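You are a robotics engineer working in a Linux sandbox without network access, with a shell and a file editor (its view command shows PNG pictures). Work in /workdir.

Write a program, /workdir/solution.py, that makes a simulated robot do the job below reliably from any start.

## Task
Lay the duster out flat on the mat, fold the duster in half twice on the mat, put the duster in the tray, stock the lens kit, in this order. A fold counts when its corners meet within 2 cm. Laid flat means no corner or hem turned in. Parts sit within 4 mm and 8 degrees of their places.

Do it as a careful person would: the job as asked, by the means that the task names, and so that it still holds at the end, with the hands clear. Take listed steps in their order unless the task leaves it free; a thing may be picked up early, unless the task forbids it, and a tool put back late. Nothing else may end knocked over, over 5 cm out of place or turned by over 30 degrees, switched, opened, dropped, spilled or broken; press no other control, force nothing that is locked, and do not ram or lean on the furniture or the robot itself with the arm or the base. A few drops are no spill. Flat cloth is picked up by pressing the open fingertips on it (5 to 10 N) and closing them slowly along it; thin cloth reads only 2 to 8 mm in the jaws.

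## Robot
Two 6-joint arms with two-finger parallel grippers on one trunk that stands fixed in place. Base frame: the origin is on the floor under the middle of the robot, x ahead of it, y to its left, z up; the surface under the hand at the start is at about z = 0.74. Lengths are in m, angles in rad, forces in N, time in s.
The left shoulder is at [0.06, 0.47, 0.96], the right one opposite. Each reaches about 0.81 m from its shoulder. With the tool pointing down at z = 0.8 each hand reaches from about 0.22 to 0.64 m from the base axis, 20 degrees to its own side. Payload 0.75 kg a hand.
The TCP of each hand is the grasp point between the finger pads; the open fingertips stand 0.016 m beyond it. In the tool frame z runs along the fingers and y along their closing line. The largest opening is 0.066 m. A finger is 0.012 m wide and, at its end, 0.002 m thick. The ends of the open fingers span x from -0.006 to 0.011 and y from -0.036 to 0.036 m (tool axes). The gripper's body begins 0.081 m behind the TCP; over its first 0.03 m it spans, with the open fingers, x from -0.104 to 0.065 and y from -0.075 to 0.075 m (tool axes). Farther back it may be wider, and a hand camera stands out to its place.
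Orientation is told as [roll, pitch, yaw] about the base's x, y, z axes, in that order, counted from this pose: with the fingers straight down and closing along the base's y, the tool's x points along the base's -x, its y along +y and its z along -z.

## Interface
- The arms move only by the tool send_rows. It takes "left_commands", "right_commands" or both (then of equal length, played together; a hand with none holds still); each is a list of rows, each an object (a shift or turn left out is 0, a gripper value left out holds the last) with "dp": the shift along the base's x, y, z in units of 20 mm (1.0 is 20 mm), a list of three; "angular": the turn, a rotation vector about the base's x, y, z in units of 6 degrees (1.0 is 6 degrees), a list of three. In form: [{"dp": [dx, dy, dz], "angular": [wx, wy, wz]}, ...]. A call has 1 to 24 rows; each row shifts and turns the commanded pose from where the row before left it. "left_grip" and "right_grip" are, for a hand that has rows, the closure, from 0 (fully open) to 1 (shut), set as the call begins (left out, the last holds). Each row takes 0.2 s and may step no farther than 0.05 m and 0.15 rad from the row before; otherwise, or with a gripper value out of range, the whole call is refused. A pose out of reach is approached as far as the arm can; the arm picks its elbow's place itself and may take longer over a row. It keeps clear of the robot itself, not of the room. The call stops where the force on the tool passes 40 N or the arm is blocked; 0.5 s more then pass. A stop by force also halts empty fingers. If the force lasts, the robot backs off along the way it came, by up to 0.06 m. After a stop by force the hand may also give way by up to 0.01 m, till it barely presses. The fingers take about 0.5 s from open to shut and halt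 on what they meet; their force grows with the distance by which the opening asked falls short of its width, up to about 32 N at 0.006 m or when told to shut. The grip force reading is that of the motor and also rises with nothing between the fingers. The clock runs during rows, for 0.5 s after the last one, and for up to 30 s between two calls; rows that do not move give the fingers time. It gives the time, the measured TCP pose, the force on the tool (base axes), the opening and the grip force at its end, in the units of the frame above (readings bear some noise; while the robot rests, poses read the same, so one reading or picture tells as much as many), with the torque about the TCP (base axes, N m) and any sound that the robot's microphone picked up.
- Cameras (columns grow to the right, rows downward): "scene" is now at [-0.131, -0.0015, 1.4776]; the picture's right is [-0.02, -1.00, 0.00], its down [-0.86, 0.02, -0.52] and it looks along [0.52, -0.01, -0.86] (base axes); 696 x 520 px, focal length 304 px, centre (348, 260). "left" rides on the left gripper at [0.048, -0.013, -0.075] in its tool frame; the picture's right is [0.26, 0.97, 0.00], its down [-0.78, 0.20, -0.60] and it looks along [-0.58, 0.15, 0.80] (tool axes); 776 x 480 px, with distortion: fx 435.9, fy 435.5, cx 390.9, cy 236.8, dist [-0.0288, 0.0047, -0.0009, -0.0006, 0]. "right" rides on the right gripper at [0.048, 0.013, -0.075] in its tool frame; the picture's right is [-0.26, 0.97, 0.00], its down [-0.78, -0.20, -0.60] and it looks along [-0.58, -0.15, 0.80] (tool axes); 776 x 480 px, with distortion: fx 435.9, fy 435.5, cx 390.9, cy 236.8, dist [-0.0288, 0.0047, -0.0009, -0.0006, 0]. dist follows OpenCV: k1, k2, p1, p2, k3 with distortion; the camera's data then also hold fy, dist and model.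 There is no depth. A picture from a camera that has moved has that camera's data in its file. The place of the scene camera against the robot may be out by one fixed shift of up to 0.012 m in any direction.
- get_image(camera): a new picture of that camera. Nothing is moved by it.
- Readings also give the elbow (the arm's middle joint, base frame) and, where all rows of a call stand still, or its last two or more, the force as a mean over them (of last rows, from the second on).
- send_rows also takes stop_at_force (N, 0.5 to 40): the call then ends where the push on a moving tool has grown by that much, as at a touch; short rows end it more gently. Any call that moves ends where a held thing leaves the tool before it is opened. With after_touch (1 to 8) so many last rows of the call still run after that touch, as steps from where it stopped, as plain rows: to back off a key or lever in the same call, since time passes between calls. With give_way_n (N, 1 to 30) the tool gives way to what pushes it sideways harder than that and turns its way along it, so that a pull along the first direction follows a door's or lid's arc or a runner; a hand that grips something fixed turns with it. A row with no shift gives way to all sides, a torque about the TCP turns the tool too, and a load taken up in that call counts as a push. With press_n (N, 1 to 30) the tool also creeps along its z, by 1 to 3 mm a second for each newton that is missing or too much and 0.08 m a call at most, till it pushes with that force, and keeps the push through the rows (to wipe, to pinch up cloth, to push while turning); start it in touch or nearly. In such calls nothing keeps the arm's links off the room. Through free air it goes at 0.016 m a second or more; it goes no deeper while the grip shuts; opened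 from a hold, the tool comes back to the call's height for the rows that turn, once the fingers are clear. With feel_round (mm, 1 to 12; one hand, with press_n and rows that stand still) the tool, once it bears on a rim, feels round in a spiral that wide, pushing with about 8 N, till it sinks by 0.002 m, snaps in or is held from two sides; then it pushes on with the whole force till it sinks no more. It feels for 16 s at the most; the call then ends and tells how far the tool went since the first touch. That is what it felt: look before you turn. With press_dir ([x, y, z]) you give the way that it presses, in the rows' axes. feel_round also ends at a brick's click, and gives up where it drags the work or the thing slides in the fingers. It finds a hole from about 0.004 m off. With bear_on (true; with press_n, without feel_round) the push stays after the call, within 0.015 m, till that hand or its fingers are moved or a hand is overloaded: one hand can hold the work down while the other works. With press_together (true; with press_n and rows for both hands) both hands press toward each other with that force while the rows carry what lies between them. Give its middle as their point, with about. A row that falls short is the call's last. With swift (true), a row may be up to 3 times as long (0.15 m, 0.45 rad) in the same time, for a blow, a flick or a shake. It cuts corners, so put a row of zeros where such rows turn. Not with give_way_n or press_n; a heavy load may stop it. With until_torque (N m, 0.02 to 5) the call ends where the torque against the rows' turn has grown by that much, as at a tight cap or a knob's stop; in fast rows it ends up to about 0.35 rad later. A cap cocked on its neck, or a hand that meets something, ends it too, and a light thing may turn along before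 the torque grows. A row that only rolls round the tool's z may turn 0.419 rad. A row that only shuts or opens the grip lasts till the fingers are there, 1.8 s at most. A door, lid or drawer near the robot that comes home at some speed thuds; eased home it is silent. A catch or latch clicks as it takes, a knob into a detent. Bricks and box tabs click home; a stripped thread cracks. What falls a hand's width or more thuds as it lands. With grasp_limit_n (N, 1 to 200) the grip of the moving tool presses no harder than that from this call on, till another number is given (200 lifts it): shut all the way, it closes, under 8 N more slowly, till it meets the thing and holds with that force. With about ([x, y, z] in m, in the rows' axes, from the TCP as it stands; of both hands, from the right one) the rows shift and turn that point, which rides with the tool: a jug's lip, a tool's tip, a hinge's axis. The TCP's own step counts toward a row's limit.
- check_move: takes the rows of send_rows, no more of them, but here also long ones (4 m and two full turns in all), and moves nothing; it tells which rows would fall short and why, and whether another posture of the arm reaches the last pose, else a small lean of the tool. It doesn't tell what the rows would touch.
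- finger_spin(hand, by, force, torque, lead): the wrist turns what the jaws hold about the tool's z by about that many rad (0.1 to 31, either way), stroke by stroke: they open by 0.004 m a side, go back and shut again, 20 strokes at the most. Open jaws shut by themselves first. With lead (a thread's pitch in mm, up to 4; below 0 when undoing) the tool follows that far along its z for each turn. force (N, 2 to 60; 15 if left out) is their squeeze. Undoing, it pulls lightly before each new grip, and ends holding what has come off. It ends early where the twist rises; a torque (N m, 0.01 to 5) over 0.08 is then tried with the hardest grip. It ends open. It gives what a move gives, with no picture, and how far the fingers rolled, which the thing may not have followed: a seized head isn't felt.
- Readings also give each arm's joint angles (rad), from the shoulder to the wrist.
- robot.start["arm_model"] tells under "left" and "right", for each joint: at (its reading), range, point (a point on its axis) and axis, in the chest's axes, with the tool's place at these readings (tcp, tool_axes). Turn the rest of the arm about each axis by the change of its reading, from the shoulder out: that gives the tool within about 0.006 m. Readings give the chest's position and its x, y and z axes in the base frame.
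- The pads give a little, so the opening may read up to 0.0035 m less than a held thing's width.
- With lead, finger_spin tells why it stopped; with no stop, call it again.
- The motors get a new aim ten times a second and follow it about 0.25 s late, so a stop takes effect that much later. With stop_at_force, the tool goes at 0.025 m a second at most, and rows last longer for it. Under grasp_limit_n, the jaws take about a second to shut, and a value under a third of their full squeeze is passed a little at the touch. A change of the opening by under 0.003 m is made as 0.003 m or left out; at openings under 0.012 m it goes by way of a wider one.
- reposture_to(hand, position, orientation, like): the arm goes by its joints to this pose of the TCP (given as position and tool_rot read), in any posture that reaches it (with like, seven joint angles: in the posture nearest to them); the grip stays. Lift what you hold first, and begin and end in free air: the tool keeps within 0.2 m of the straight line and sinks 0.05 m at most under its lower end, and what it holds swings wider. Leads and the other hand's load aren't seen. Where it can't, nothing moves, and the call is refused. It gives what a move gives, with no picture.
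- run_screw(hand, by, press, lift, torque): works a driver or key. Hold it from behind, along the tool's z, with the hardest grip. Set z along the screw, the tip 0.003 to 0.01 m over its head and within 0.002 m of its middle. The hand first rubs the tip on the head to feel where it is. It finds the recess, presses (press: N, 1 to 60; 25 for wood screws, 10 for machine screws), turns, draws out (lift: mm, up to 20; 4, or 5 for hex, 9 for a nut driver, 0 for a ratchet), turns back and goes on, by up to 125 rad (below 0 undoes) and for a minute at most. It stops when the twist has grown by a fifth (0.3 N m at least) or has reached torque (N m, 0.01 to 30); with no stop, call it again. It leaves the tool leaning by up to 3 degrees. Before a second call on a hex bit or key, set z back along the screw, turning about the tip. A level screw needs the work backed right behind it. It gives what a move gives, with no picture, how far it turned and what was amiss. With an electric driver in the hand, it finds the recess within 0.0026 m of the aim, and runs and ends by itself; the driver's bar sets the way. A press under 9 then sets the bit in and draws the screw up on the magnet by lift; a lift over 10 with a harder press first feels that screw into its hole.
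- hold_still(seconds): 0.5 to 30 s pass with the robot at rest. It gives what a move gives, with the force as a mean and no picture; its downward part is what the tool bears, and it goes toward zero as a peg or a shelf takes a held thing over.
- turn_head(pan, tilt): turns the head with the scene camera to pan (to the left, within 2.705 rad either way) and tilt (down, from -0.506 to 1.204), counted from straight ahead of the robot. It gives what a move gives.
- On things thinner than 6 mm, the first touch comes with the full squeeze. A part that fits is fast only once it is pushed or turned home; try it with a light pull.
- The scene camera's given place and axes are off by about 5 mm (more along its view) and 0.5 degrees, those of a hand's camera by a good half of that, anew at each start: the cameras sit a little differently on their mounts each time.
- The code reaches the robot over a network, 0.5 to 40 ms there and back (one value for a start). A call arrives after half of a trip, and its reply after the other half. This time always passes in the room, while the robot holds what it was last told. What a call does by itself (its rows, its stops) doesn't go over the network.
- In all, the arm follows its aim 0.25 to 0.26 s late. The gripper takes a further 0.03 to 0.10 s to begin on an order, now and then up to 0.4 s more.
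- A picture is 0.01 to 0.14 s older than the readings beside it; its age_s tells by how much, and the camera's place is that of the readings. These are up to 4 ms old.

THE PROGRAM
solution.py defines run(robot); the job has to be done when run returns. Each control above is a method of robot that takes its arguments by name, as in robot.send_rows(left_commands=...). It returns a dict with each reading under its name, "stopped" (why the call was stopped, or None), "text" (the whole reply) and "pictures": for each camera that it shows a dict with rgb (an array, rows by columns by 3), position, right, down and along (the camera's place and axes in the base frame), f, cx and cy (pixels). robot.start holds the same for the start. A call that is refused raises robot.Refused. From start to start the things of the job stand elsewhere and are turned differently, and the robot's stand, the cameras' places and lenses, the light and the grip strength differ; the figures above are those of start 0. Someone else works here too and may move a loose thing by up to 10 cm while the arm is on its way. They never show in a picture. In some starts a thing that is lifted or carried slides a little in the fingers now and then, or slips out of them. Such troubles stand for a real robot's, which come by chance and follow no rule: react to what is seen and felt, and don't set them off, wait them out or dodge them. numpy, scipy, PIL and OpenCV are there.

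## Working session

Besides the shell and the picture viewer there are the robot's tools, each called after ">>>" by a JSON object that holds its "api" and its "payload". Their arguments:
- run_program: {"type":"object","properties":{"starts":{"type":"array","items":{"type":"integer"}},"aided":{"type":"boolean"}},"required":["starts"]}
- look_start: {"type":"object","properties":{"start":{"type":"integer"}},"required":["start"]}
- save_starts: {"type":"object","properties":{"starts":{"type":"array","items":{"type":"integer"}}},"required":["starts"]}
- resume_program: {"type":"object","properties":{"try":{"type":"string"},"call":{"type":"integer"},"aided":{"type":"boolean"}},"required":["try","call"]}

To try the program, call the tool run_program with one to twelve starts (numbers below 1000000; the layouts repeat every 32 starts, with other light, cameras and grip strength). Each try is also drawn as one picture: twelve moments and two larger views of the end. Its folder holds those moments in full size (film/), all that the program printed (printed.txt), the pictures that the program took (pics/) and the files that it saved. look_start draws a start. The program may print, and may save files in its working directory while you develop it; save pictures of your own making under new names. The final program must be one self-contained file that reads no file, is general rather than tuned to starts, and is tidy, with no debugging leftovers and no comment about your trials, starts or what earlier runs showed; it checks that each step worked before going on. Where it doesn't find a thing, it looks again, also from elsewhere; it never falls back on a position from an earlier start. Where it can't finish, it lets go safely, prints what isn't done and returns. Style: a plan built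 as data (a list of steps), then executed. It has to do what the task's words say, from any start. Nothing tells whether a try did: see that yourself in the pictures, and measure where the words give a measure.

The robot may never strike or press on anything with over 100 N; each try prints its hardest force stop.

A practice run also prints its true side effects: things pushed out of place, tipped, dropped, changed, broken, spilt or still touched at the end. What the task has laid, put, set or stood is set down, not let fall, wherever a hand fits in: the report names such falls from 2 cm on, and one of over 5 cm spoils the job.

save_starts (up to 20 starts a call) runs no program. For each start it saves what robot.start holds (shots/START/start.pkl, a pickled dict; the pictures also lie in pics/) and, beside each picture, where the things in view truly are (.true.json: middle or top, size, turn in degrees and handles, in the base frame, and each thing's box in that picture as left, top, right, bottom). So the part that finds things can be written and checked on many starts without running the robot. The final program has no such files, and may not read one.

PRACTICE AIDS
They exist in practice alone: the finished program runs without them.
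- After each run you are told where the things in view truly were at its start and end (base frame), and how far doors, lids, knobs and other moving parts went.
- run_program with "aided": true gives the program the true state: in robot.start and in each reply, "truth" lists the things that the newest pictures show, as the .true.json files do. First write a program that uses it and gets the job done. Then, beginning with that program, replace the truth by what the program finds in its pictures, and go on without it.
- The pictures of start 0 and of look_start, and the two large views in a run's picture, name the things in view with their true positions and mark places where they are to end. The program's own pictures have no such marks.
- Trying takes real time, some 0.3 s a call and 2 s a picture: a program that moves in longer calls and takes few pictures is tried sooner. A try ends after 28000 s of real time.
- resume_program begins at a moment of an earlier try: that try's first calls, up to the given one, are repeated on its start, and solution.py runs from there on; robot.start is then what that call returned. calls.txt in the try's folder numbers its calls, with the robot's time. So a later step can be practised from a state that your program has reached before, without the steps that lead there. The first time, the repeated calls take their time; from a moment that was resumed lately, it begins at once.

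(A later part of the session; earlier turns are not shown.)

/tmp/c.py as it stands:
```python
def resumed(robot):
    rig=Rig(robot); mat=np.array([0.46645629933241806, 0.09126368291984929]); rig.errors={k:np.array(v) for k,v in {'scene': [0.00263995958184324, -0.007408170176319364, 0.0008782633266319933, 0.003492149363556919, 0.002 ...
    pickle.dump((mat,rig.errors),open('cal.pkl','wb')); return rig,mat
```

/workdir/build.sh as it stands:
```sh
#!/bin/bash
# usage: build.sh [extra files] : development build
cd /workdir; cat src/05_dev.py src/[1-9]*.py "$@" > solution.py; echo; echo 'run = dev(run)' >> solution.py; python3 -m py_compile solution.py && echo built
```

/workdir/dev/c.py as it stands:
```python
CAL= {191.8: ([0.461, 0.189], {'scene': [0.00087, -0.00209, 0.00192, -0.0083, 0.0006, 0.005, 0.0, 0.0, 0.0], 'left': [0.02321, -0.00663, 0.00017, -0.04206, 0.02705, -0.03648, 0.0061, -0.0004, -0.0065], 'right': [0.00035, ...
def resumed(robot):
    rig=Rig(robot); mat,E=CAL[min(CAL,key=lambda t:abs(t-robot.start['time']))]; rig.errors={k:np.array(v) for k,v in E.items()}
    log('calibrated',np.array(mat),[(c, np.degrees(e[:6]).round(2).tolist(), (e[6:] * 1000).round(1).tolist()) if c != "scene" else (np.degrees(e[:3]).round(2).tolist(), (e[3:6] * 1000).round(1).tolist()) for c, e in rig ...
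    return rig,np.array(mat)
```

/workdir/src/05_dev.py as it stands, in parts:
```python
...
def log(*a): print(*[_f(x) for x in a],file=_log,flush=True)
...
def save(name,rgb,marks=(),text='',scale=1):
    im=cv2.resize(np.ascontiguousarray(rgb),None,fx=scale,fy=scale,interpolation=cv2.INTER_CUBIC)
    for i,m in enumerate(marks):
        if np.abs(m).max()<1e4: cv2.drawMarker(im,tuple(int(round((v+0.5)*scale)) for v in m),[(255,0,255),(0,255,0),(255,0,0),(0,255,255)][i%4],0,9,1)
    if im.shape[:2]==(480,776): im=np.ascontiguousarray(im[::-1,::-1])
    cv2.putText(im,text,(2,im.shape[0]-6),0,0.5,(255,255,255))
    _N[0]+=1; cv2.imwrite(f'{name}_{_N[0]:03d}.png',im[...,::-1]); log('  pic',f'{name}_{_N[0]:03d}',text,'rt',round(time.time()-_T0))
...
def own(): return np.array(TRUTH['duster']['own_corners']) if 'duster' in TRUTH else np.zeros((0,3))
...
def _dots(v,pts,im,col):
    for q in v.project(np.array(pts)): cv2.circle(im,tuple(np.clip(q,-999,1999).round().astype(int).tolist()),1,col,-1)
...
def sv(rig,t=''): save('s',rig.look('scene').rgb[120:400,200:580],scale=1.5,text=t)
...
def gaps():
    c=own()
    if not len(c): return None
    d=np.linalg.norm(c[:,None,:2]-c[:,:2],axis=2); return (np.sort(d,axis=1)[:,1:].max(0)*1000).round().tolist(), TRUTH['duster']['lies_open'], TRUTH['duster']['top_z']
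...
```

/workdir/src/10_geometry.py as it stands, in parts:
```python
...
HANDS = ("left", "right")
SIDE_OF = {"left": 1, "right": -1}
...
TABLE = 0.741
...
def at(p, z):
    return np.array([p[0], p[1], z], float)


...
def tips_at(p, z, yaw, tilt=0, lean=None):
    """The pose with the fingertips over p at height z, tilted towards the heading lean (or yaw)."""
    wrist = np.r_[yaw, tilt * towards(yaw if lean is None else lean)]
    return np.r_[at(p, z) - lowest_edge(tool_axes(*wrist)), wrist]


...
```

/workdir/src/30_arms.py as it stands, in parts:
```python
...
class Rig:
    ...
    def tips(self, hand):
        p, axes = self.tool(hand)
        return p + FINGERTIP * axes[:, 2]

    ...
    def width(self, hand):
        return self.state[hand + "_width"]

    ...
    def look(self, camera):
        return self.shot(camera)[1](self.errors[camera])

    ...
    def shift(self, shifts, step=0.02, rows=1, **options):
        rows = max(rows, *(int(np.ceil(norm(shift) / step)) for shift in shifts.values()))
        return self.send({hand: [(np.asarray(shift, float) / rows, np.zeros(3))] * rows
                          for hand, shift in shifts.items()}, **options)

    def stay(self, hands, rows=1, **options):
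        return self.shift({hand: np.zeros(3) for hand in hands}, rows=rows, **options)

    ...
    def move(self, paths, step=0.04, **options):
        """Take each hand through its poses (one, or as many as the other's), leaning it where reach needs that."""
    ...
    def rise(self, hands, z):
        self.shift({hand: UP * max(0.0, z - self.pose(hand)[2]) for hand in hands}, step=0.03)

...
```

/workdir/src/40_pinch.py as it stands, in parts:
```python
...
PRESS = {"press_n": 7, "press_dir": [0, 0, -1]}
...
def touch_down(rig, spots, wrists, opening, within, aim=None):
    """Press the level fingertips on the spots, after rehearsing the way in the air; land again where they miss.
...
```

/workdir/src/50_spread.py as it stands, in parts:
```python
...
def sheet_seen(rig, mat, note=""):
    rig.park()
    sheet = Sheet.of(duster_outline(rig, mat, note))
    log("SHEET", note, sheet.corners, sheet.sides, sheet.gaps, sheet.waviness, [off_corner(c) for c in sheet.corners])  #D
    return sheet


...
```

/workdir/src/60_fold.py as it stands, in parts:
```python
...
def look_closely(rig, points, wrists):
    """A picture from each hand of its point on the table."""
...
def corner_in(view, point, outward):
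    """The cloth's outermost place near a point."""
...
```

```bash
cd /workdir; grep -v '  pic' runs/075_start3/log.txt | cut -c1-260 | head -90; python3 dev/m.py 075_3 4 480 c,s,v
```

```text
TOP once A=0.0502 [[[0.596, 0.139, 0.743], [0.588, 0.139, 0.743], [0.281, 0.137, 0.744], [0.278, 0.136, 0.744]], 0.5, 0.755]
SHEET once [[0.598, 0.143], [0.603, -0.012], [0.277, -0.015], [0.28, 0.143]] [0.155, 0.326, 0.157, 0.318] [0.003, 0.002, 0.005, 0.005] 0.0045 [[0, 4], [0, 151], [3, 151], [2, 6]]
R C0 [[0.596, 0.139, 0.743], [0.588, 0.139, 0.743], [0.281, 0.137, 0.744], [0.278, 0.136, 0.744]]
  > 2 218.3 l [0.254, 0.442, 1.085] [-9, 12, -2] F[2.0, -1.0, 1.8] w0.0199/0.0  
  > 3 220.6 l [0.231, 0.198, 0.834] [-45, 17, -17] F[-1.0, 1.9, 0.2] w0.0658/0.1  
  > 4 221.3 l [0.231, 0.198, 0.833] [-45, 17, -17] F[-0.9, 2.0, 1.4] w0.0658/0.1  
CORNER [0.28, 0.143] [0.279, 0.135] [1.1, -0.6]
  > 6 222.9 l [0.295, 0.117, 0.779] [-46, 16, -16] F[-0.9, 1.9, 1.5] w0.0618/0.1  
  > 7 224.8 l [0.298, 0.114, 0.778] [-46, 18, -18] F[0.8, -0.6, 1.8] w0.0618/0.0  
  > 8 226.7 l [0.295, 0.119, 0.775] [-46, 18, -18] F[0.0, -0.9, 1.9] w0.0618/0.2  
  > 9 229.4 l [0.295, 0.121, 0.76] [-46, 18, -18] F[-6.8, 7.4, 9.8] w0.0617/0.0  
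  > 10 230.7 l [0.295, 0.122, 0.76] [-45, 17, -18] F[0.5, 0.9, 2.8] w0.0619/0.0  
TOUCH ['left', [0.3, -2.6], [-0.2, -0.0, -0.1], [0.5, 0.9, 2.8]]
  > 11 232.6 l [0.293, 0.121, 0.761] [-45, 17, -18] F[-0.6, 0.8, 2.0] w0.0618/0.0  
  > 12 234.1 l [0.294, 0.121, 0.76] [-45, 18, -18] F[-5.0, 4.6, 11.6] w0.0619/0.1  
TOUCH ['left', [1.5, -1.6], [-0.2, -0.1, -0.3], [-5.0, 4.6, 11.6]]
  > 14 235.6 l [0.297, 0.12, 0.761] [-45, 18, -18] F[-5.0, 5.8, 14.1] w0.002/33.0  
  > 15 236.3 l [0.297, 0.12, 0.761] [-45, 18, -18] F[-6.4, 7.2, 13.3] w0.002/33.3  
SHUT 16 left 0.002 33.3 [0.302, 0.115, 0.746] [[0.584, 0.145, 0.742], [0.577, 0.145, 0.743], [0.284, 0.13, 0.764], [0.287, 0.136, 0.751]]
R shut [[-12, 6, -1], [-11, 6, 0], [3, -7, 20], [9, 0, 7]]
  > 17 237.7 l [0.306, 0.114, 0.774] [-45, 16, -17] F[1.3, -1.0, -1.9] w0.0019/33.4  
R lift [[-12, 6, -1], [-11, 6, 0], [10, -13, 34], [16, -7, 21]]
  > 19 239.7 l [0.313, 0.113, 0.791] [-64, -1, -40] F[-2.0, 1.7, 1.2] w0.0019/33.7  
  > 20 240.4 r [0.254, -0.323, 1.065] [30, 8, 7] F[1.1, 1.0, 0.4] w0.0201/0.0  
  > 21 242.8 r [0.231, -0.069, 0.832] [45, 18, 17] F[-0.6, -2.6, 0.6] w0.066/0.0  
  > 22 243.4 r [0.232, -0.068, 0.832] [45, 18, 17] F[-0.1, -2.5, 1.9] w0.066/0.0  
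CORNER [0.277, -0.015] [0.28, -0.0] [-27.0, -124.3]
  > 24 245.0 r [0.29, 0.013, 0.777] [45, 17, 18] F[-2.1, -2.1, 0.6] w0.062/0.1  
  > 25 246.9 r [0.299, 0.013, 0.774] [44, 18, 17] F[-1.4, -3.5, 1.5] w0.062/0.0  
  > 26 248.8 r [0.295, 0.017, 0.777] [45, 18, 18] F[-0.6, -0.2, 1.2] w0.062/0.1  
  > 27 251.3 r [0.294, 0.014, 0.765] [45, 18, 18] F[-3.5, -6.8, 8.9] w0.0622/0.6  
  > 28 252.6 r [0.294, 0.015, 0.765] [45, 18, 18] F[-2.2, -4.7, 7.7] w0.0622/1.0  
TOUCH ['right', [0.0, -0.8], [-0.3, 0.1, -0.1], [-2.2, -4.7, 7.7]]
  > 30 258.1 r [0.299, 0.015, 0.765] [44, 18, 18] F[-0.9, -5.4, 9.2] w0.0028/5.9  
  > 31 258.8 r [0.299, 0.015, 0.765] [44, 18, 18] F[-1.8, -5.7, 8.9] w0.0028/5.8  
SHUT 32 right 0.0028 5.8 [0.304, 0.02, 0.751] [[0.584, 0.139, 0.742], [0.568, 0.14, 0.742], [0.309, 0.126, 0.793], [0.308, 0.124, 0.779]]
R right [[-12, 0, -1], [-20, 1, -1], [28, -11, 49], [30, -12, 35]] [0.302, 0.115] [0.304, 0.02] 0.0875
  > 34 261.6 l [0.352, 0.119, 0.881] [-55, -1, -34] F[0.7, -0.5, -2.2] w0.0018/33.0 r [0.346, 0.016, 0.868] [55, -2, 33] F[-0.5, 0.8, -1.0] w0.0028/6.2  
  > 35 262.3 l [0.353, 0.119, 0.881] [-55, -1, -34] F[0.7, 0.0, -2.0] w0.0018/33.1 r [0.346, 0.016, 0.869] [55, -2, 33] F[-0.5, 0.1, -1.5] w0.0028/5.8  
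R top [[-12, 0, -1], [-20, 1, -1], [63, -4, 141], [64, -3, 125]] [0.352, 0.11, 0.868] [0.346, 0.025, 0.856]
  > 39 264.4 l [0.476, 0.126, 0.864] [-54, 1, -36] F[-2.8, 1.3, 0.4] w0.0018/33.3 r [0.478, 0.026, 0.867] [55, 0, 36] F[-4.9, -3.5, 0.5] w0.0028/5.5  
  > 40 265.1 l [0.476, 0.126, 0.864] [-54, 1, -36] F[-2.8, 1.1, 0.7] w0.0018/33.0 r [0.478, 0.027, 0.867] [55, 0, 36] F[-3.4, -3.4, -0.7] w0.0028/6.1  
R mid [[-12, 0, -1], [-20, 1, -1], [185, 2, 123], [187, 2, 107]] [0.476, 0.117, 0.851] [0.478, 0.036, 0.854]
  > 43 268.1 l [0.559, 0.126, 0.776] [-90, -1, -36] F[-3.1, 1.4, 1.0] w0.0018/32.8 r [0.556, 0.028, 0.779] [91, 12, 49] F[0.7, 0.7, 1.5] w0.0028/5.7  
  > 44 269.2 l [0.561, 0.127, 0.775] [-90, 0, -35] F[-2.0, 0.9, 0.8] w0.0018/33.1 r [0.557, 0.024, 0.771] [90, 13, 48] F[0.9, 2.4, 1.4] w0.0028/5.6  
R down [[8.0, -1.0, 2.0], [-6.0, 1.0, 1.0], [-19.0, 1.0, 35.0], [-13.0, 1.0, 19.0]] [-0.015, -0.022, 0.021] [-0.015, -0.104, 0.02]
  > 47 270.2 l [0.561, 0.127, 0.776] [-90, 0, -35] F[-4.0, 2.5, 0.3] w0.0298/0.0 r [0.559, 0.02, 0.769] [89, 13, 47] F[1.4, 1.4, 2.0] w0.0298/0.0  
R open [[8.0, -1.0, 1.0], [-6.0, 1.0, 1.0], [-7.0, -4.0, 50.0], [-10.0, 3.0, 16.0]]
  > 49 271.5 l [0.574, 0.138, 0.797] [-90, -1, -35] F[-2.1, 1.0, 0.4] w0.0298/0.1 r [0.57, 0.006, 0.775] [89, 12, 46] F[-0.5, -0.2, -2.1] w0.0298/0.0  
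  > 50 272.6 l [0.573, 0.138, 0.849] [-91, -2, -34] F[0.7, -0.6, -0.6] w0.0298/0.0 r [0.574, 0.008, 0.859] [88, 12, 46] F[-0.6, 0.5, -2.0] w0.0298/0.0  
  > 52 277.0 l [0.259, 0.447, 1.077] [-12, 11, 2] F[1.1, -1.1, 1.5] w0.0298/0.2 r [0.26, -0.326, 1.083] [31, 11, 4] F[1.3, 1.5, 2.0] w0.0298/0.0  
TOP after A=0.0272 [[[0.584, 0.139, 0.742], [0.57, 0.141, 0.742], [0.632, 0.138, 0.754], [0.589, 0.14, 0.75]], 0.27, 0.783]
SHEET after [[0.653, 0.134], [0.636, -0.014], [0.459, -0.012], [0.461, 0.152]] [0.15, 0.177, 0.163, 0.192] [0.001, 0.027, 0.006, 0.007] 0.0251 [[2, 21], [2, 153], [1, 188], [1, 109]]
R end [[8.0, -1.0, 1.0], [-6.0, 1.0, 1.0], [56.0, -2.0, 13.0], [13.0, 1.0, 9.0]] [[43.0, 48.0, 62.0], 0.27, 0.783]
(1920, 1609)
```

View /workdir/pics/a.png

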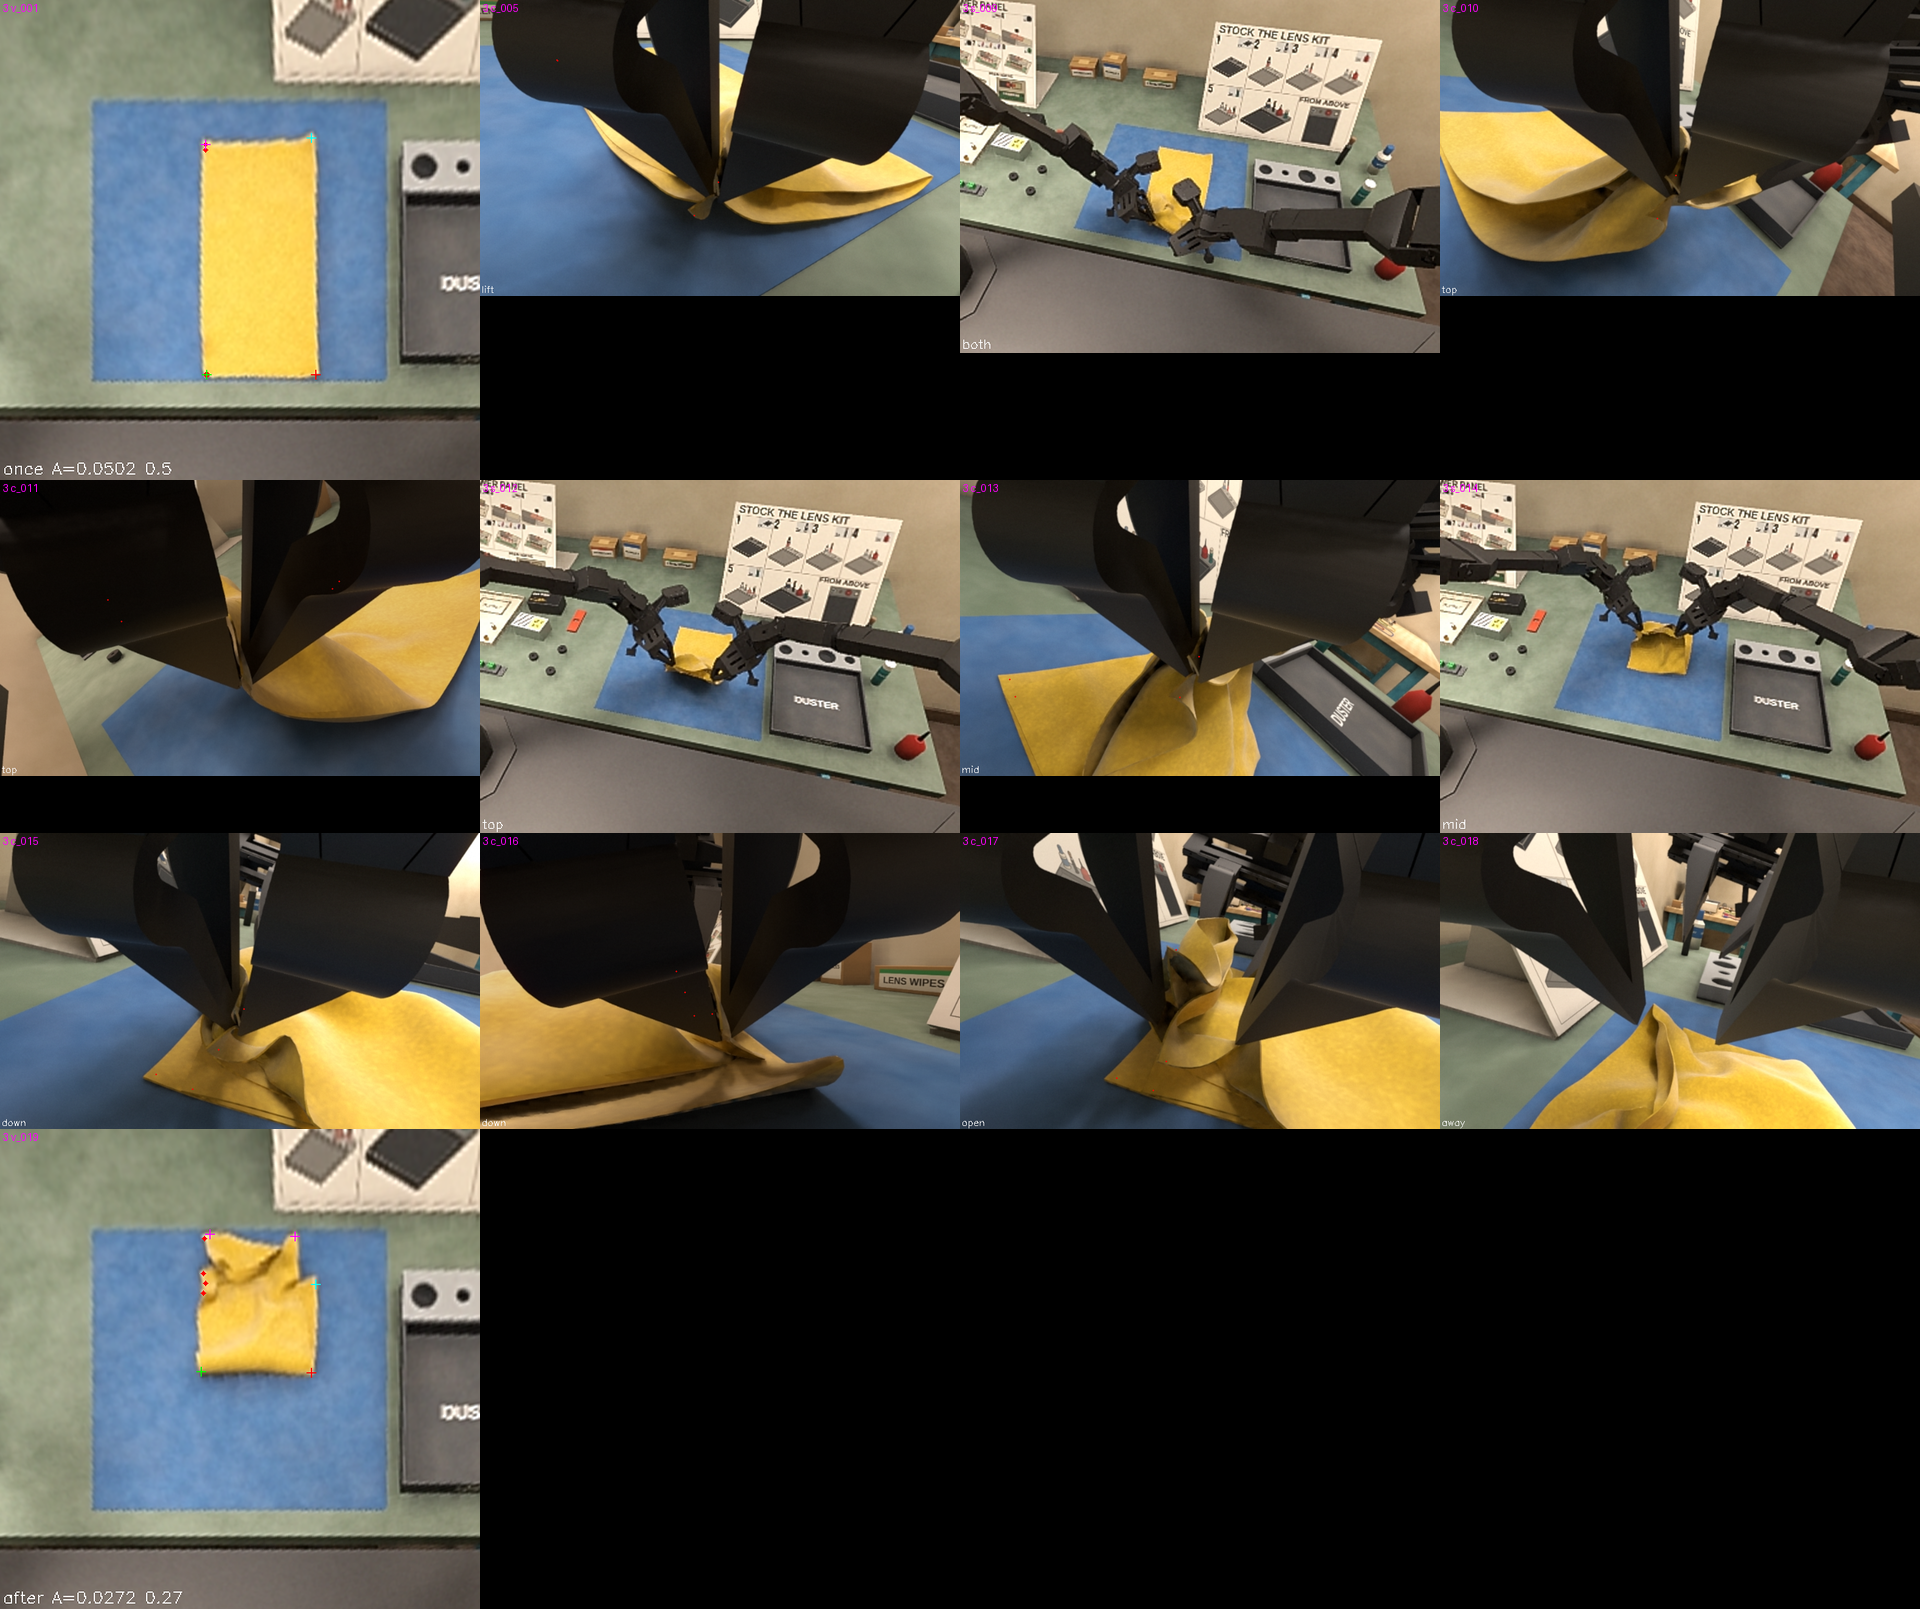

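```bash
cd /workdir; grep -E '^R |^C0' runs/074_start3/log.txt | cut -c1-200; cat > dev/w4.py <<'EOF'
MAXCALLS[0]=120
def rel(c0): return ((own()-c0)*1000).round().astype(int).tolist()
def bigpic(rig,h,text):
    v=rig.look(h); im=v.rgb.copy(); _dots(v,own(),im,(255,0,0)); save('c',im,text=text); return v
def pair(left,right,z,yaw,tilt):
    return {h:tips_at(p,z,-SIDE_OF[h]*yaw,tilt,-SIDE_OF[h]*90) for h,p in zip(HANDS,(left,right))}
def go(rig,stations,step=0.02): rig.move({h:[s[h] for s in stations] for h in HANDS},step=step)
def run(robot):
    rig,mat=resumed(robot); sheet=sheet_seen(rig,mat,'once'); log('R C0',own()); c0=own()
    W={'left':(-90,33),'right':(90,33)}; idx={'left':3,'right':2}; w=0.036; out=0.006
    views=look_closely(rig,{h:sheet.corners[idx[h]] for h in HANDS},W)
    C={h:corner_in(views[h],sheet.corners[idx[h]],np.array([-1.,SIDE_OF[h]])) for h in HANDS}
    touch_down(rig,{h:C[h]+[w/2-out,-SIDE_OF[h]*0.016] for h in HANDS},W,w,0.002)
    for h in HANDS: bigpic(rig,h,'down')
    rig.shift({h:np.array([w/2-0.004,0,0]) for h in HANDS},rows=4,grip=dict.fromkeys(HANDS,0),grasp_limit_n=30,**PRESS); rig.stay(HANDS,**PRESS)
    for h in HANDS: bigpic(rig,h,'shut')
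    L,R=rig.tips('left')[:2],rig.tips('right')[:2]; log('R shut',rel(c0),C,L,R,[rig.width(h) for h in HANDS]); line=L-R
    rig.shift({h:np.array([0.01,0,0.035]) for h in HANDS},step=0.01,grasp_limit_n=200)
    for h in HANDS: bigpic(rig,h,'lift')
    log('R lift',rel(c0),[rig.width(h) for h in HANDS])
    go(rig,[pair(R+[0.07,0]+line,R+[0.07,0],TABLE+0.135,90,35)]); rig.stay(HANDS)
    bigpic(rig,'left','top'); sv(rig,'top'); log('R top',rel(c0),rig.tips('left'),rig.tips('right'))
    c=own(); F=c[np.argsort(-c[:,0])[:2],:2].mean(0)
    end=F+[-0.03,-0.016]
    def st(back,h,yaw=90): return pair(end-[back,0],end-[back,0]-line,TABLE+h,yaw,35)
    go(rig,[st(0.128,0.125),st(0.08,0.10)]); rig.stay(HANDS)
    bigpic(rig,'left','mid'); sv(rig,'mid'); log('R mid',rel(c0),rig.tips('left'),rig.tips('right'))
    go(rig,[st(0.04,0.06),st(0.012,0.03),st(0,0.018)],0.012); go(rig,[st(0,0.018)])
    bigpic(rig,'left','down'); bigpic(rig,'right','down'); log('R down',((own()-at(F,TABLE))*1000).round().tolist(),rig.tips('left')-at(F,TABLE),rig.tips('right')-at(F,TABLE))
    rig.stay(HANDS,grip=dict.fromkeys(HANDS,0.03)); bigpic(rig,'left','open'); log('R open',((own()-at(F,TABLE))*1000).round().tolist())
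    rig.shift({h:np.array([0.015,0.01*SIDE_OF[h],0.03]) for h in HANDS},step=0.01); rig.rise(HANDS,0.86)
    bigpic(rig,'left','away'); sheet_seen(rig,mat,'after'); log('R end',((own()-at(F,TABLE))*1000).round().tolist(),gaps())
EOF
./build.sh /tmp/c.py dev/w4.py
```

```text
C0 [[0.596, 0.139, 0.743], [0.588, 0.139, 0.743], [0.281, 0.137, 0.744], [0.278, 0.136, 0.744]]
R outside25 shut [[-19, 10, -1], [-20, 9, 0], [2, -8, 19], [7, -5, 5]] 0.0025
R outside25 lift [[-19, 10, -1], [-21, 10, -1], [-3, -6, 43], [3, -2, 27]] 0.0024
R sink -0.0001 [-11.6, 14.1, 28.0]
R hard shut [[-25, 11, 0], [-22, 11, 0], [-6, -18, -5], [-3, -10, -7]] 0.0068
R hard lift [[-25, 11, 0], [-21, 11, 1], [-5, 1, 7], [-11, -12, 9]] 0.0025
R outside3 shut [[0, 0, 0], [-6, 3, -2], [3, 10, 14], [-1, -1, 0]] 0.0024
R outside3 lift [[0, 0, 0], [-8, 4, -2], [-4, 13, 35], [-3, -2, 0]] 0.0023
R edge shut [[-3, 0, -1], [-16, 12, 0], [6, 11, 1], [0, 1, 0]] 0.0019
R edge lift [[-2, 0, 0], [-26, 15, 0], [6, 12, 1], [0, 1, 0]] 0.0019

built
```

>>> {"api": "resume_program", "payload": {"try": "072_start3", "call": 160, "aided": true}}

```text
start 3: the program ran to its end; ended at 252 s after 39 calls; force stops 0; side effects: none; picture: runs/076_start3/film.png
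truly, at the start (base frame, m): duster middle [0.411, 0.043, 0.76], its own corners [[0.383, 0.104, 0.741], [0.418, 0.064, 0.759], [0.461, -0.078, 0.742], [0.361, 0.016, 0.746]], 20% lying open; mat top [0.463, 0.089, 0.741], turned -90.0 degrees; tray top [0.403, -0.236, 0.744], turned -90.0 degrees; lens spray bottle middle [0.622, -0.447, 0.788], turned 27.0 degrees; lens brush middle [0.629, -0.357, 0.79], turned -71.0 degrees; air blower middle [0.317, -0.422, 0.79], turned -60.0 degrees; swab tube middle [0.501, -0.386, 0.78], turned 1.0 degrees; tray middle [0.435, -0.236, 0.752], turned -90.0 degrees
truly, at the end (base frame, m): duster middle [0.499, 0.059, 0.746], its own corners [[0.593, 0.134, 0.743], [0.582, 0.134, 0.743], [0.569, 0.132, 0.758], [0.411, 0.027, 0.757]], 27% lying open; mat top [0.463, 0.089, 0.741], turned -90.0 degrees; tray top [0.403, -0.236, 0.744], turned -90.0 degrees; lens spray bottle middle [0.622, -0.447, 0.788], turned 27.0 degrees; lens brush middle [0.629, -0.357, 0.79], turned -71.0 degrees; air blower middle [0.317, -0.422, 0.79], turned -60.0 degrees; swab tube middle [0.501, -0.386, 0.78], turned 1.0 degrees; thumb nut middle [0.348, 0.434, 0.747], turned -90.0 degrees; screw terminal middle [0.323, 0.584, 0.756], turned -90.0 degrees; thumb nut middle [0.383, 0.499, 0.747], turned -90.0 degrees; thumb nut middle [0.423, 0.434, 0.747], turned -90.0 degrees; screw terminal middle [0.323, 0.616, 0.756], turned -90.0 degrees; supply module middle [0.473, 0.544, 0.761], turned -95.0 degrees; tray middle [0.435, -0.236, 0.752], turned -90.0 degrees; clamp bar middle [0.538, 0.439, 0.744], turned 0.0 degrees
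```

```bash
cd /workdir; grep -E '^R |TOUCH|SHORT|Error' runs/076_start3/log.txt | cut -c1-260 | head -40; python3 dev/m.py 076_3 4 480 c,s,v 2 99
```

```text
R C0 [[0.596, 0.139, 0.743], [0.588, 0.139, 0.743], [0.281, 0.137, 0.744], [0.278, 0.136, 0.744]]
TOUCH ['left', [-0.9, 0.5], [0.2, 0.3, -0.2], [-3.1, 3.7, 8.9]] ['right', [-1.0, -1.4], [-0.6, 0.2, -0.1], [-0.8, -3.0, 7.2]]
R shut [[-3, -5, 1], [-6, -5, 0], [21, -4, 0], [12, -10, 7]] {'left': [0.281, 0.144], 'right': [0.283, -0.005]} [0.303, 0.117] [0.301, 0.023] [0.0019, 0.0018]
R lift [[-3, -5, 1], [-6, -5, 0], [29, 2, 22], [10, -11, 8]] [0.0019, 0.0018]
R top [[-3, -5, 1], [-6, -5, 0], [93, -11, 126], [42, -82, 10]] [0.375, 0.11, 0.875] [0.375, 0.031, 0.875]
R mid [[-3, -5, 1], [-6, -5, 0], [196, -11, 104], [99, -112, 9]] [0.479, 0.11, 0.853] [0.477, 0.031, 0.857]
R down [[6.0, 0.0, 3.0], [-5.0, 0.0, 2.0], [-31.0, -6.0, 16.0], [-176.0, -106.0, 13.0]] [-0.029, -0.021, 0.022] [-0.033, -0.105, 0.017]
R open [[6.0, 0.0, 2.0], [-5.0, 0.0, 2.0], [-20.0, -3.0, 17.0], [-177.0, -106.0, 12.0]]
R end [[6.0, 0.0, 2.0], [-5.0, 0.0, 2.0], [-18.0, -2.0, 17.0], [-176.0, -107.0, 16.0]] [[190.0, 202.0, 211.0], 0.27, 0.769]
(1920, 1482)
```

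View /workdir/pics/a.png

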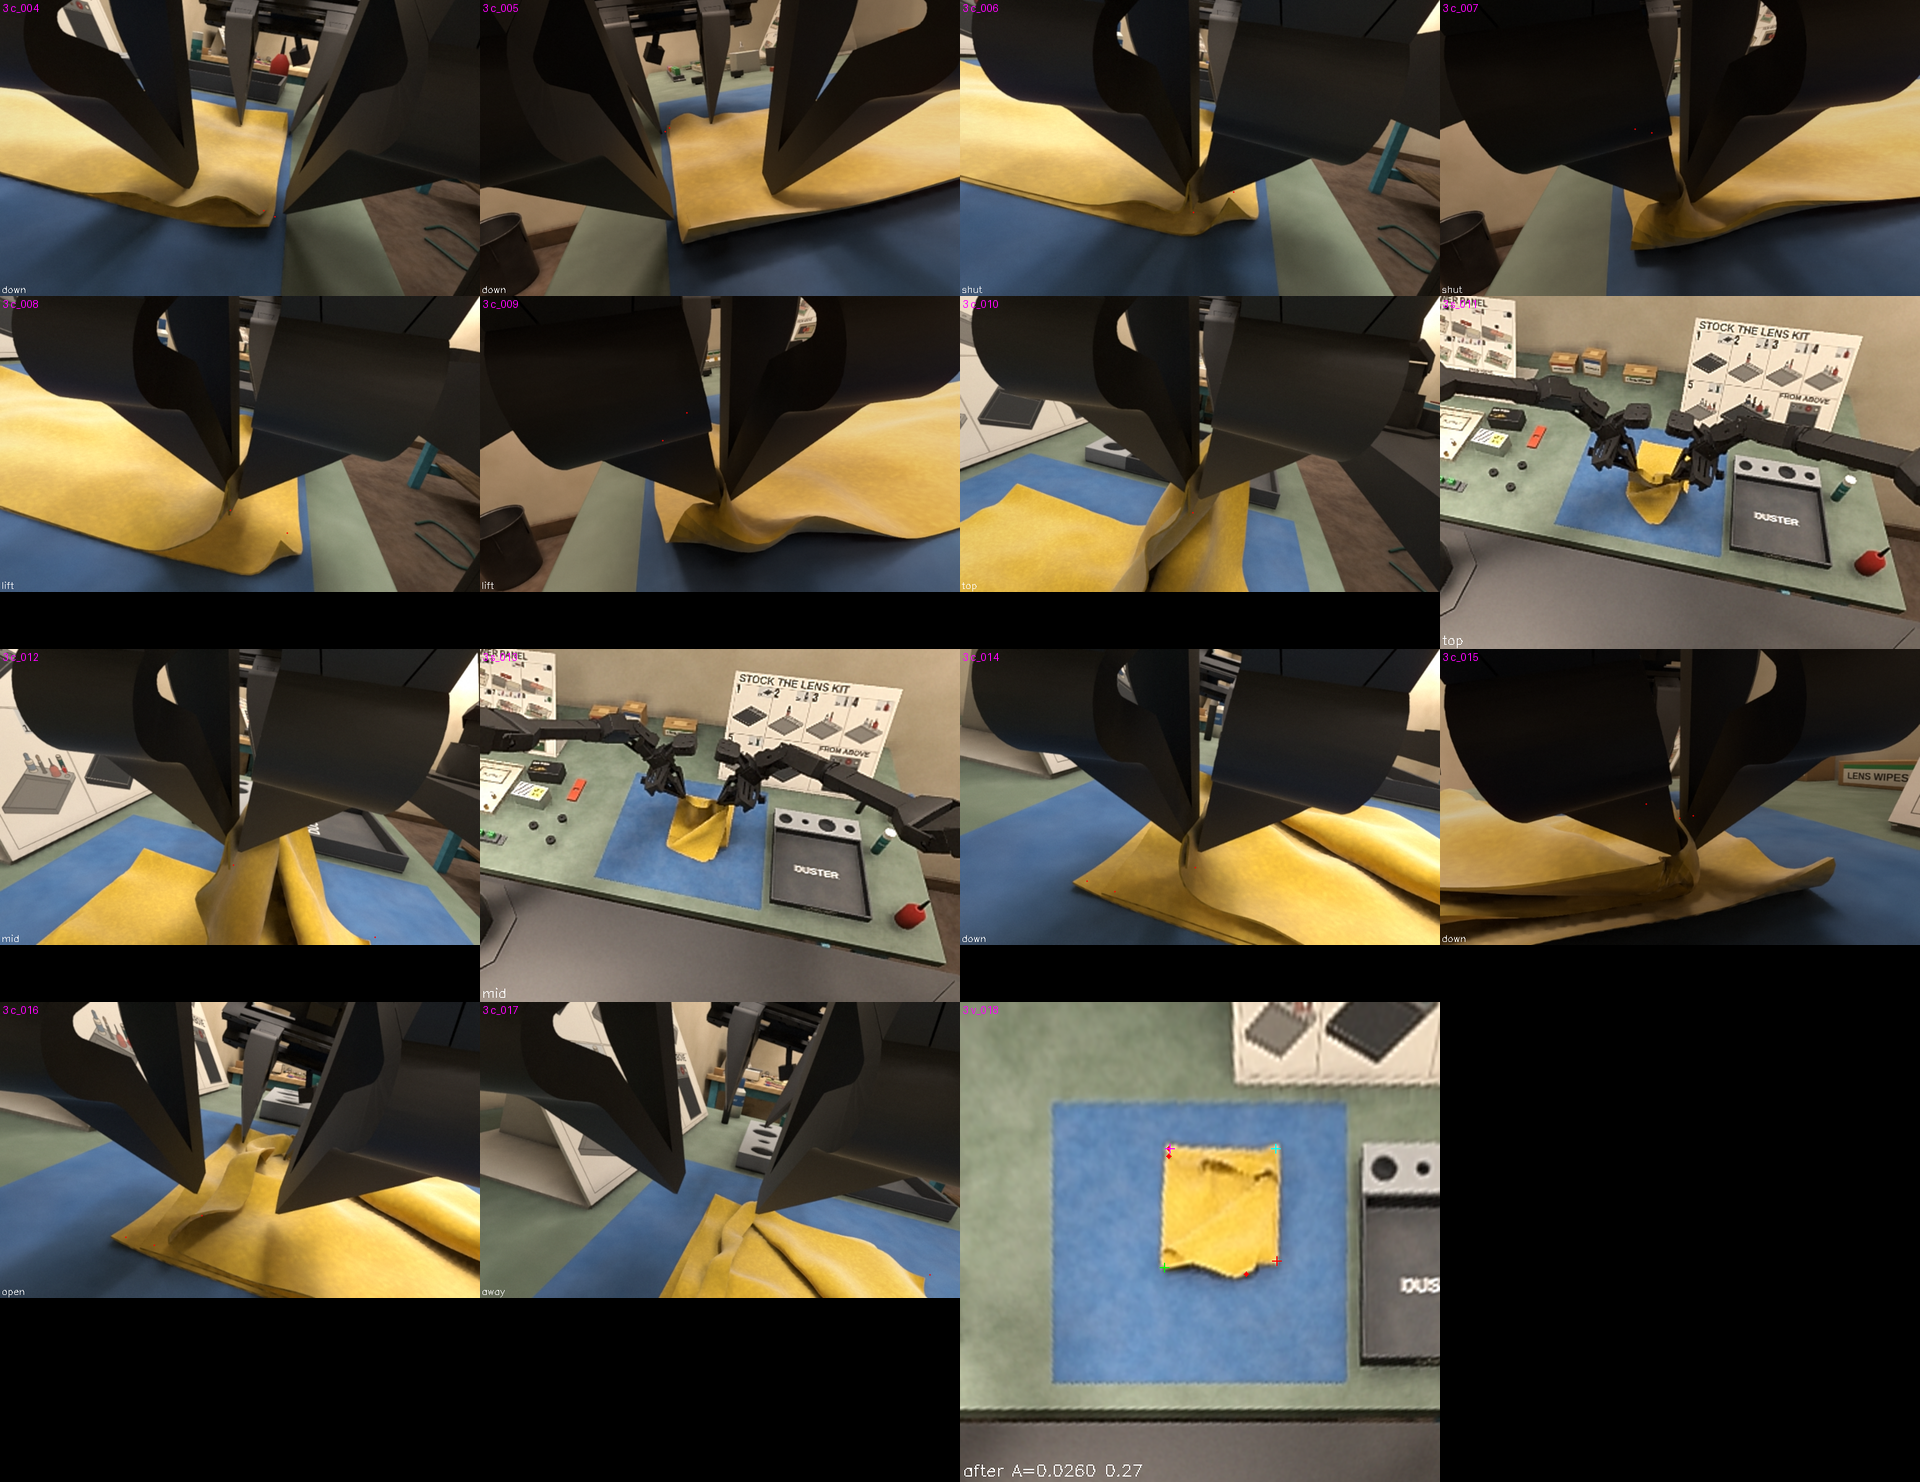

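```bash
cd /workdir; cat dev/f2.py; python3 dev/f2.py 072 | cut -c1-260 | head -70; grep -E '^R |^C0' runs/073_start3/log.txt | cut -c1-200
```

```text
import sys,re,ast,glob,numpy as np
for f in sorted(glob.glob(f'/workdir/runs/{sys.argv[1]}_start*/log.txt')):
    L=open(f).read().split('\n'); on=False
    for l in L:
        if l.startswith('STEP'):
            on='again' in l; c0=None
            if on: print('==',f.split('/')[-2])
        if not on: continue
        m=re.search(r'\[\[[-\d., ]+\](, \[[-\d., ]+\]){3}\]',l)
        if not m or not l.startswith(('TOP once','SHUT','SLID','HUNG','DOWN','LIFT')): continue
        c=np.array(ast.literal_eval(m[0]))
        if c0 is None:
            c0=c; far=np.argsort(-c[:,0])[:2]; near=np.argsort(c[:,0])[:2]
            far=far[np.argsort(c[far,2])]; near=np.array([k for a in far for k in near if abs(a-k)%2==1 and a+k!=3 or 0]) if 0 else near[np.argsort(c[near,2])]
            order=[far[0],near[0],far[1],near[1]]; print('  order',order,'start',((c[order]-[c[:,0].mean(),c[:,1].mean(),0.741])*1000).round().astype(int).tolist()); continue
        if l.startswith(('HUNG','DOWN')): print('  ',l[:4],((c[order]-c.mean(0))*1000).round().astype(int).tolist())
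        else: print('  ',l[:15].split('[')[0],((c-c0)[order,:2]*1000).round().astype(int).tolist())
== 072_start1
  order [np.int64(1), np.int64(0), np.int64(2), np.int64(3)] start [[152, 3, 0], [-161, -4, 0], [161, 3, 1], [-151, -1, 8]]
   SHUT 315 right  [[1, -10], [0, -13], [-8, -16], [15, -13]]
   SLID  [[1, -10], [0, -13], [-11, -14], [28, -8]]
   SHUT 343 left 0 [[-20, 3], [9, -6], [-28, 5], [29, -6]]
   HUNG [[3, 25, 19], [-10, 9, -22], [24, 1, 6], [-18, -36, -1]]
   DOWN [[-17, 25, 0], [17, 8, -1], [0, 3, 5], [1, -36, -4]]
== 072_start12
  order [np.int64(3), np.int64(2), np.int64(0), np.int64(1)] start [[155, 0, 0], [-162, -4, 0], [161, 0, 4], [-153, 5, 0]]
   SHUT 217 right  [[0, -6], [0, -6], [-8, -11], [3, -10]]
   SLID  [[0, -6], [0, -6], [-11, -8], [15, -8]]
   SHUT 244 left 0 [[-12, 1], [24, 10], [-21, 2], [36, 7]]
   HUNG [[2, 2, -7], [1, -1, -6], [6, 1, 2], [-7, -3, 11]]
   DOWN [[7, 2, -1], [5, 4, -1], [2, -2, 4], [-14, -3, -3]]
== 072_start12
  order [np.int64(2), np.int64(3), np.int64(1), np.int64(0)] start [[160, -8, 0], [-155, 4, 0], [155, 2, 8], [-161, 3, 3]]
   SHUT 454 right  [[-1, -7], [0, -21], [-4, -13], [7, -26]]
   SLID  [[-3, -9], [9, -20], [-6, -19], [14, -23]]
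== 072_start2
  order [np.int64(2), np.int64(1), np.int64(3), np.int64(0)] start [[159, -2, 0], [-158, 0, 2], [154, 2, 0], [-154, 0, 3]]
   SHUT 383 right  [[-2, -9], [-1, -6], [-3, -12], [-1, -7]]
   SLID  [[-2, -9], [0, -7], [-10, -12], [12, -7]]
   SHUT 405 left 0 [[-17, 1], [18, 4], [-22, -2], [19, 1]]
   HUNG [[4, 5, -3], [-11, -1, -3], [29, 0, 8], [-22, -5, -3]]
   DOWN [[-1, 7, -2], [-1, -1, -1], [-3, 2, 3], [6, -7, -2]]
== 072_start3
  order [np.int64(0), np.int64(3), np.int64(1), np.int64(2)] start [[160, 1, 2], [-158, -2, 3], [152, 1, 2], [-155, -1, 3]]
   SHUT 196 right  [[-1, -6], [2, -14], [-2, -8], [3, -17]]
   SLID  [[-1, -6], [2, -14], [-11, -10], [12, -14]]
   SHUT 219 left 0 [[-37, 19], [4, -13], [-35, 12], [11, -14]]
   HUNG [[4, 25, 0], [-12, -26, 0], [18, 20, 0], [-11, -18, 1]]
== 072_start4
  order [np.int64(2), np.int64(0), np.int64(1), np.int64(3)] start [[157, 0, 3], [-161, -3, 0], [156, 3, 4], [-153, 1, 1]]
   SHUT 295 right  [[-2, -4], [0, -7], [0, -2], [1, -11]]
   SLID  [[-5, -4], [0, -7], [0, -3], [16, -9]]
   SHUT 322 left 0 [[-17, 4], [18, 3], [-16, 6], [20, -3]]
   HUNG [[9, 5, 5], [0, 4, -1], [0, 0, -3], [-8, -10, -1]]
   DOWN [[0, 4, 3], [0, -2, -2], [1, 4, 1], [-1, -7, -3]]
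== 072_start5
  order [np.int64(0), np.int64(1), np.int64(3), np.int64(2)] start [[161, 5, 0], [-156, 4, 0], [155, 5, 2], [-159, -13, 1]]
   SHUT 262 right  [[0, -1], [0, 0], [-1, -1], [-1, 0]]
   SHUT 278 right  [[0, -12], [2, -10], [-5, -12], [6, -11]]
   SLID  [[0, -12], [2, -10], [-16, -15], [21, -3]]
   SHUT 300 left 0 [[-11, -6], [26, 7], [-19, -9], [32, 8]]
   HUNG [[8, 8, -1], [12, 16, -1], [14, 5, 13], [-36, -27, -10]]
   DOWN [[-1, 7, -2], [0, 13, -3], [-9, 6, 1], [10, -27, 5]]
== 072_start6
  order [np.int64(0), np.int64(3), np.int64(1), np.int64(2)] start [[156, 1, 0], [-160, 5, 1], [158, -8, 4], [-155, 1, 6]]
== 072_start6
  order [np.int64(0), np.int64(3), np.int64(1), np.int64(2)] start [[156, 1, 0], [-160, 5, 1], [158, -8, 4], [-155, 1, 6]]
== 072_start6
  order [np.int64(0), np.int64(3), np.int64(1), np.int64(2)] start [[156, 1, 0], [-160, 5, 1], [158, -8, 4], [-155, 1, 6]]
== 072_start6
  order [np.int64(0), np.int64(3), np.int64(1), np.int64(2)] start [[156, 1, 0], [-160, 5, 1], [158, -8, 4], [-155, 1, 6]]
== 072_start6
  order [np.int64(0), np.int64(3), np.int64(1), np.int64(2)] start [[156, 1, 0], [-160, 5, 1], [158, -8, 4], [-155, 1, 6]]
== 072_start6
  order [np.int64(0), np.int64(3), np.int64(1), np.int64(2)] start [[156, 1, 0], [-160, 5, 1], [158, -8, 4], [-155, 1, 6]]
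== 072_start9
  order [np.int64(0), np.int64(3), np.int64(1), np.int64(2)] start [[164, -20, 0], [-151, 6, 2], [151, 4, 12], [-164, 8, 4]]
   SHUT 249 right  [[-5, -16], [0, -6], [-2, -18], [0, -6]]
   SLID  [[-5, -16], [0, -5], [-6, -17], [15, -1]]
   SHUT 277 left 0 [[-5, -16], [0, -5], [-26, -6], [11, -1]]
   HUNG [[11, -52, -15], [-68, -17, -13], [38, 25, 27], [19, 43, 0]]
   DOWN [[40, -78, -4], [-29, -8, -4], [-17, 39, 11], [7, 47, -3]]
C0 [[0.596, 0.139, 0.743], [0.588, 0.139, 0.743], [0.281, 0.137, 0.744], [0.278, 0.136, 0.744]]
R land1 [[0, 0, 0], [0, 0, 0], [1, -1, 1], [1, 0, 1]]
R shut1 [[0, 0, 0], [-10, 6, -2], [-5, -5, 12], [1, 0, 2]] 0.0019
R open [[0, 0, 0], [-11, 7, -2], [-4, 4, 0], [0, 1, -2]]
R land2 [[0, 0, 0], [-11, 7, -2], [-1, 3, 0], [0, 1, -1]] 0.0328
R shut2 [[0, 0, 0], [-11, 7, -2], [7, 6, 9], [1, 0, 1]] 0.0019
R lift [[0, 0, 0], [-14, 10, -2], [1, 10, 47], [1, 0, 1]] 0.0019
```

```bash
cd /workdir; cat dev/pick.py; python3 dev/pick.py 072 1,2,3,4,5,6,9,12 'v_.*(once|quartered)' 8 240
```

```text
import sys,glob,re,cv2,numpy as np
# pick.py RUN starts regex cols width [after]: pictures whose log line matches (and the next few v pictures)
run,starts,pat,cols,w=sys.argv[1],sys.argv[2].split(','),sys.argv[3],int(sys.argv[4]),int(sys.argv[5]); ims=[]
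crop=[int(x) for x in sys.argv[6].split(',')] if len(sys.argv)>6 else None
for s in starts:
    d=f'/workdir/runs/{run}_start{s}'
    for l in open(d+'/log.txt'):
        m=re.match(r'\s+pic (\w+) (.*) rt',l)
        if m and re.search(pat,m[1]+' '+m[2]):
            im=cv2.imread(f'{d}/{m[1]}.png')
            if crop and m[1][0]=='v': im=im[crop[0]:crop[1],crop[2]:crop[3]]
            k=w/max(im.shape[:2]); im=cv2.resize(im,None,fx=k,fy=k,interpolation=cv2.INTER_AREA if k<1 else cv2.INTER_CUBIC); c=np.zeros((w,w,3),np.uint8); c[:im.shape[0],:im.shape[1]]=im[:w,:w]
            cv2.putText(c,f'{s} {m[1]} '+(m[2].split()[-1] if crop else ''),(2,12),0,0.42,(255,0,255)); ims.append(c)
ims+=[np.zeros_like(ims[0])]*(-len(ims)%cols)
out=np.vstack([np.hstack(ims[i:i+cols]) for i in range(0,len(ims),cols)]); cv2.imwrite('/workdir/pics/a.png',out); print(out.shape)
(720, 1920, 3)
```

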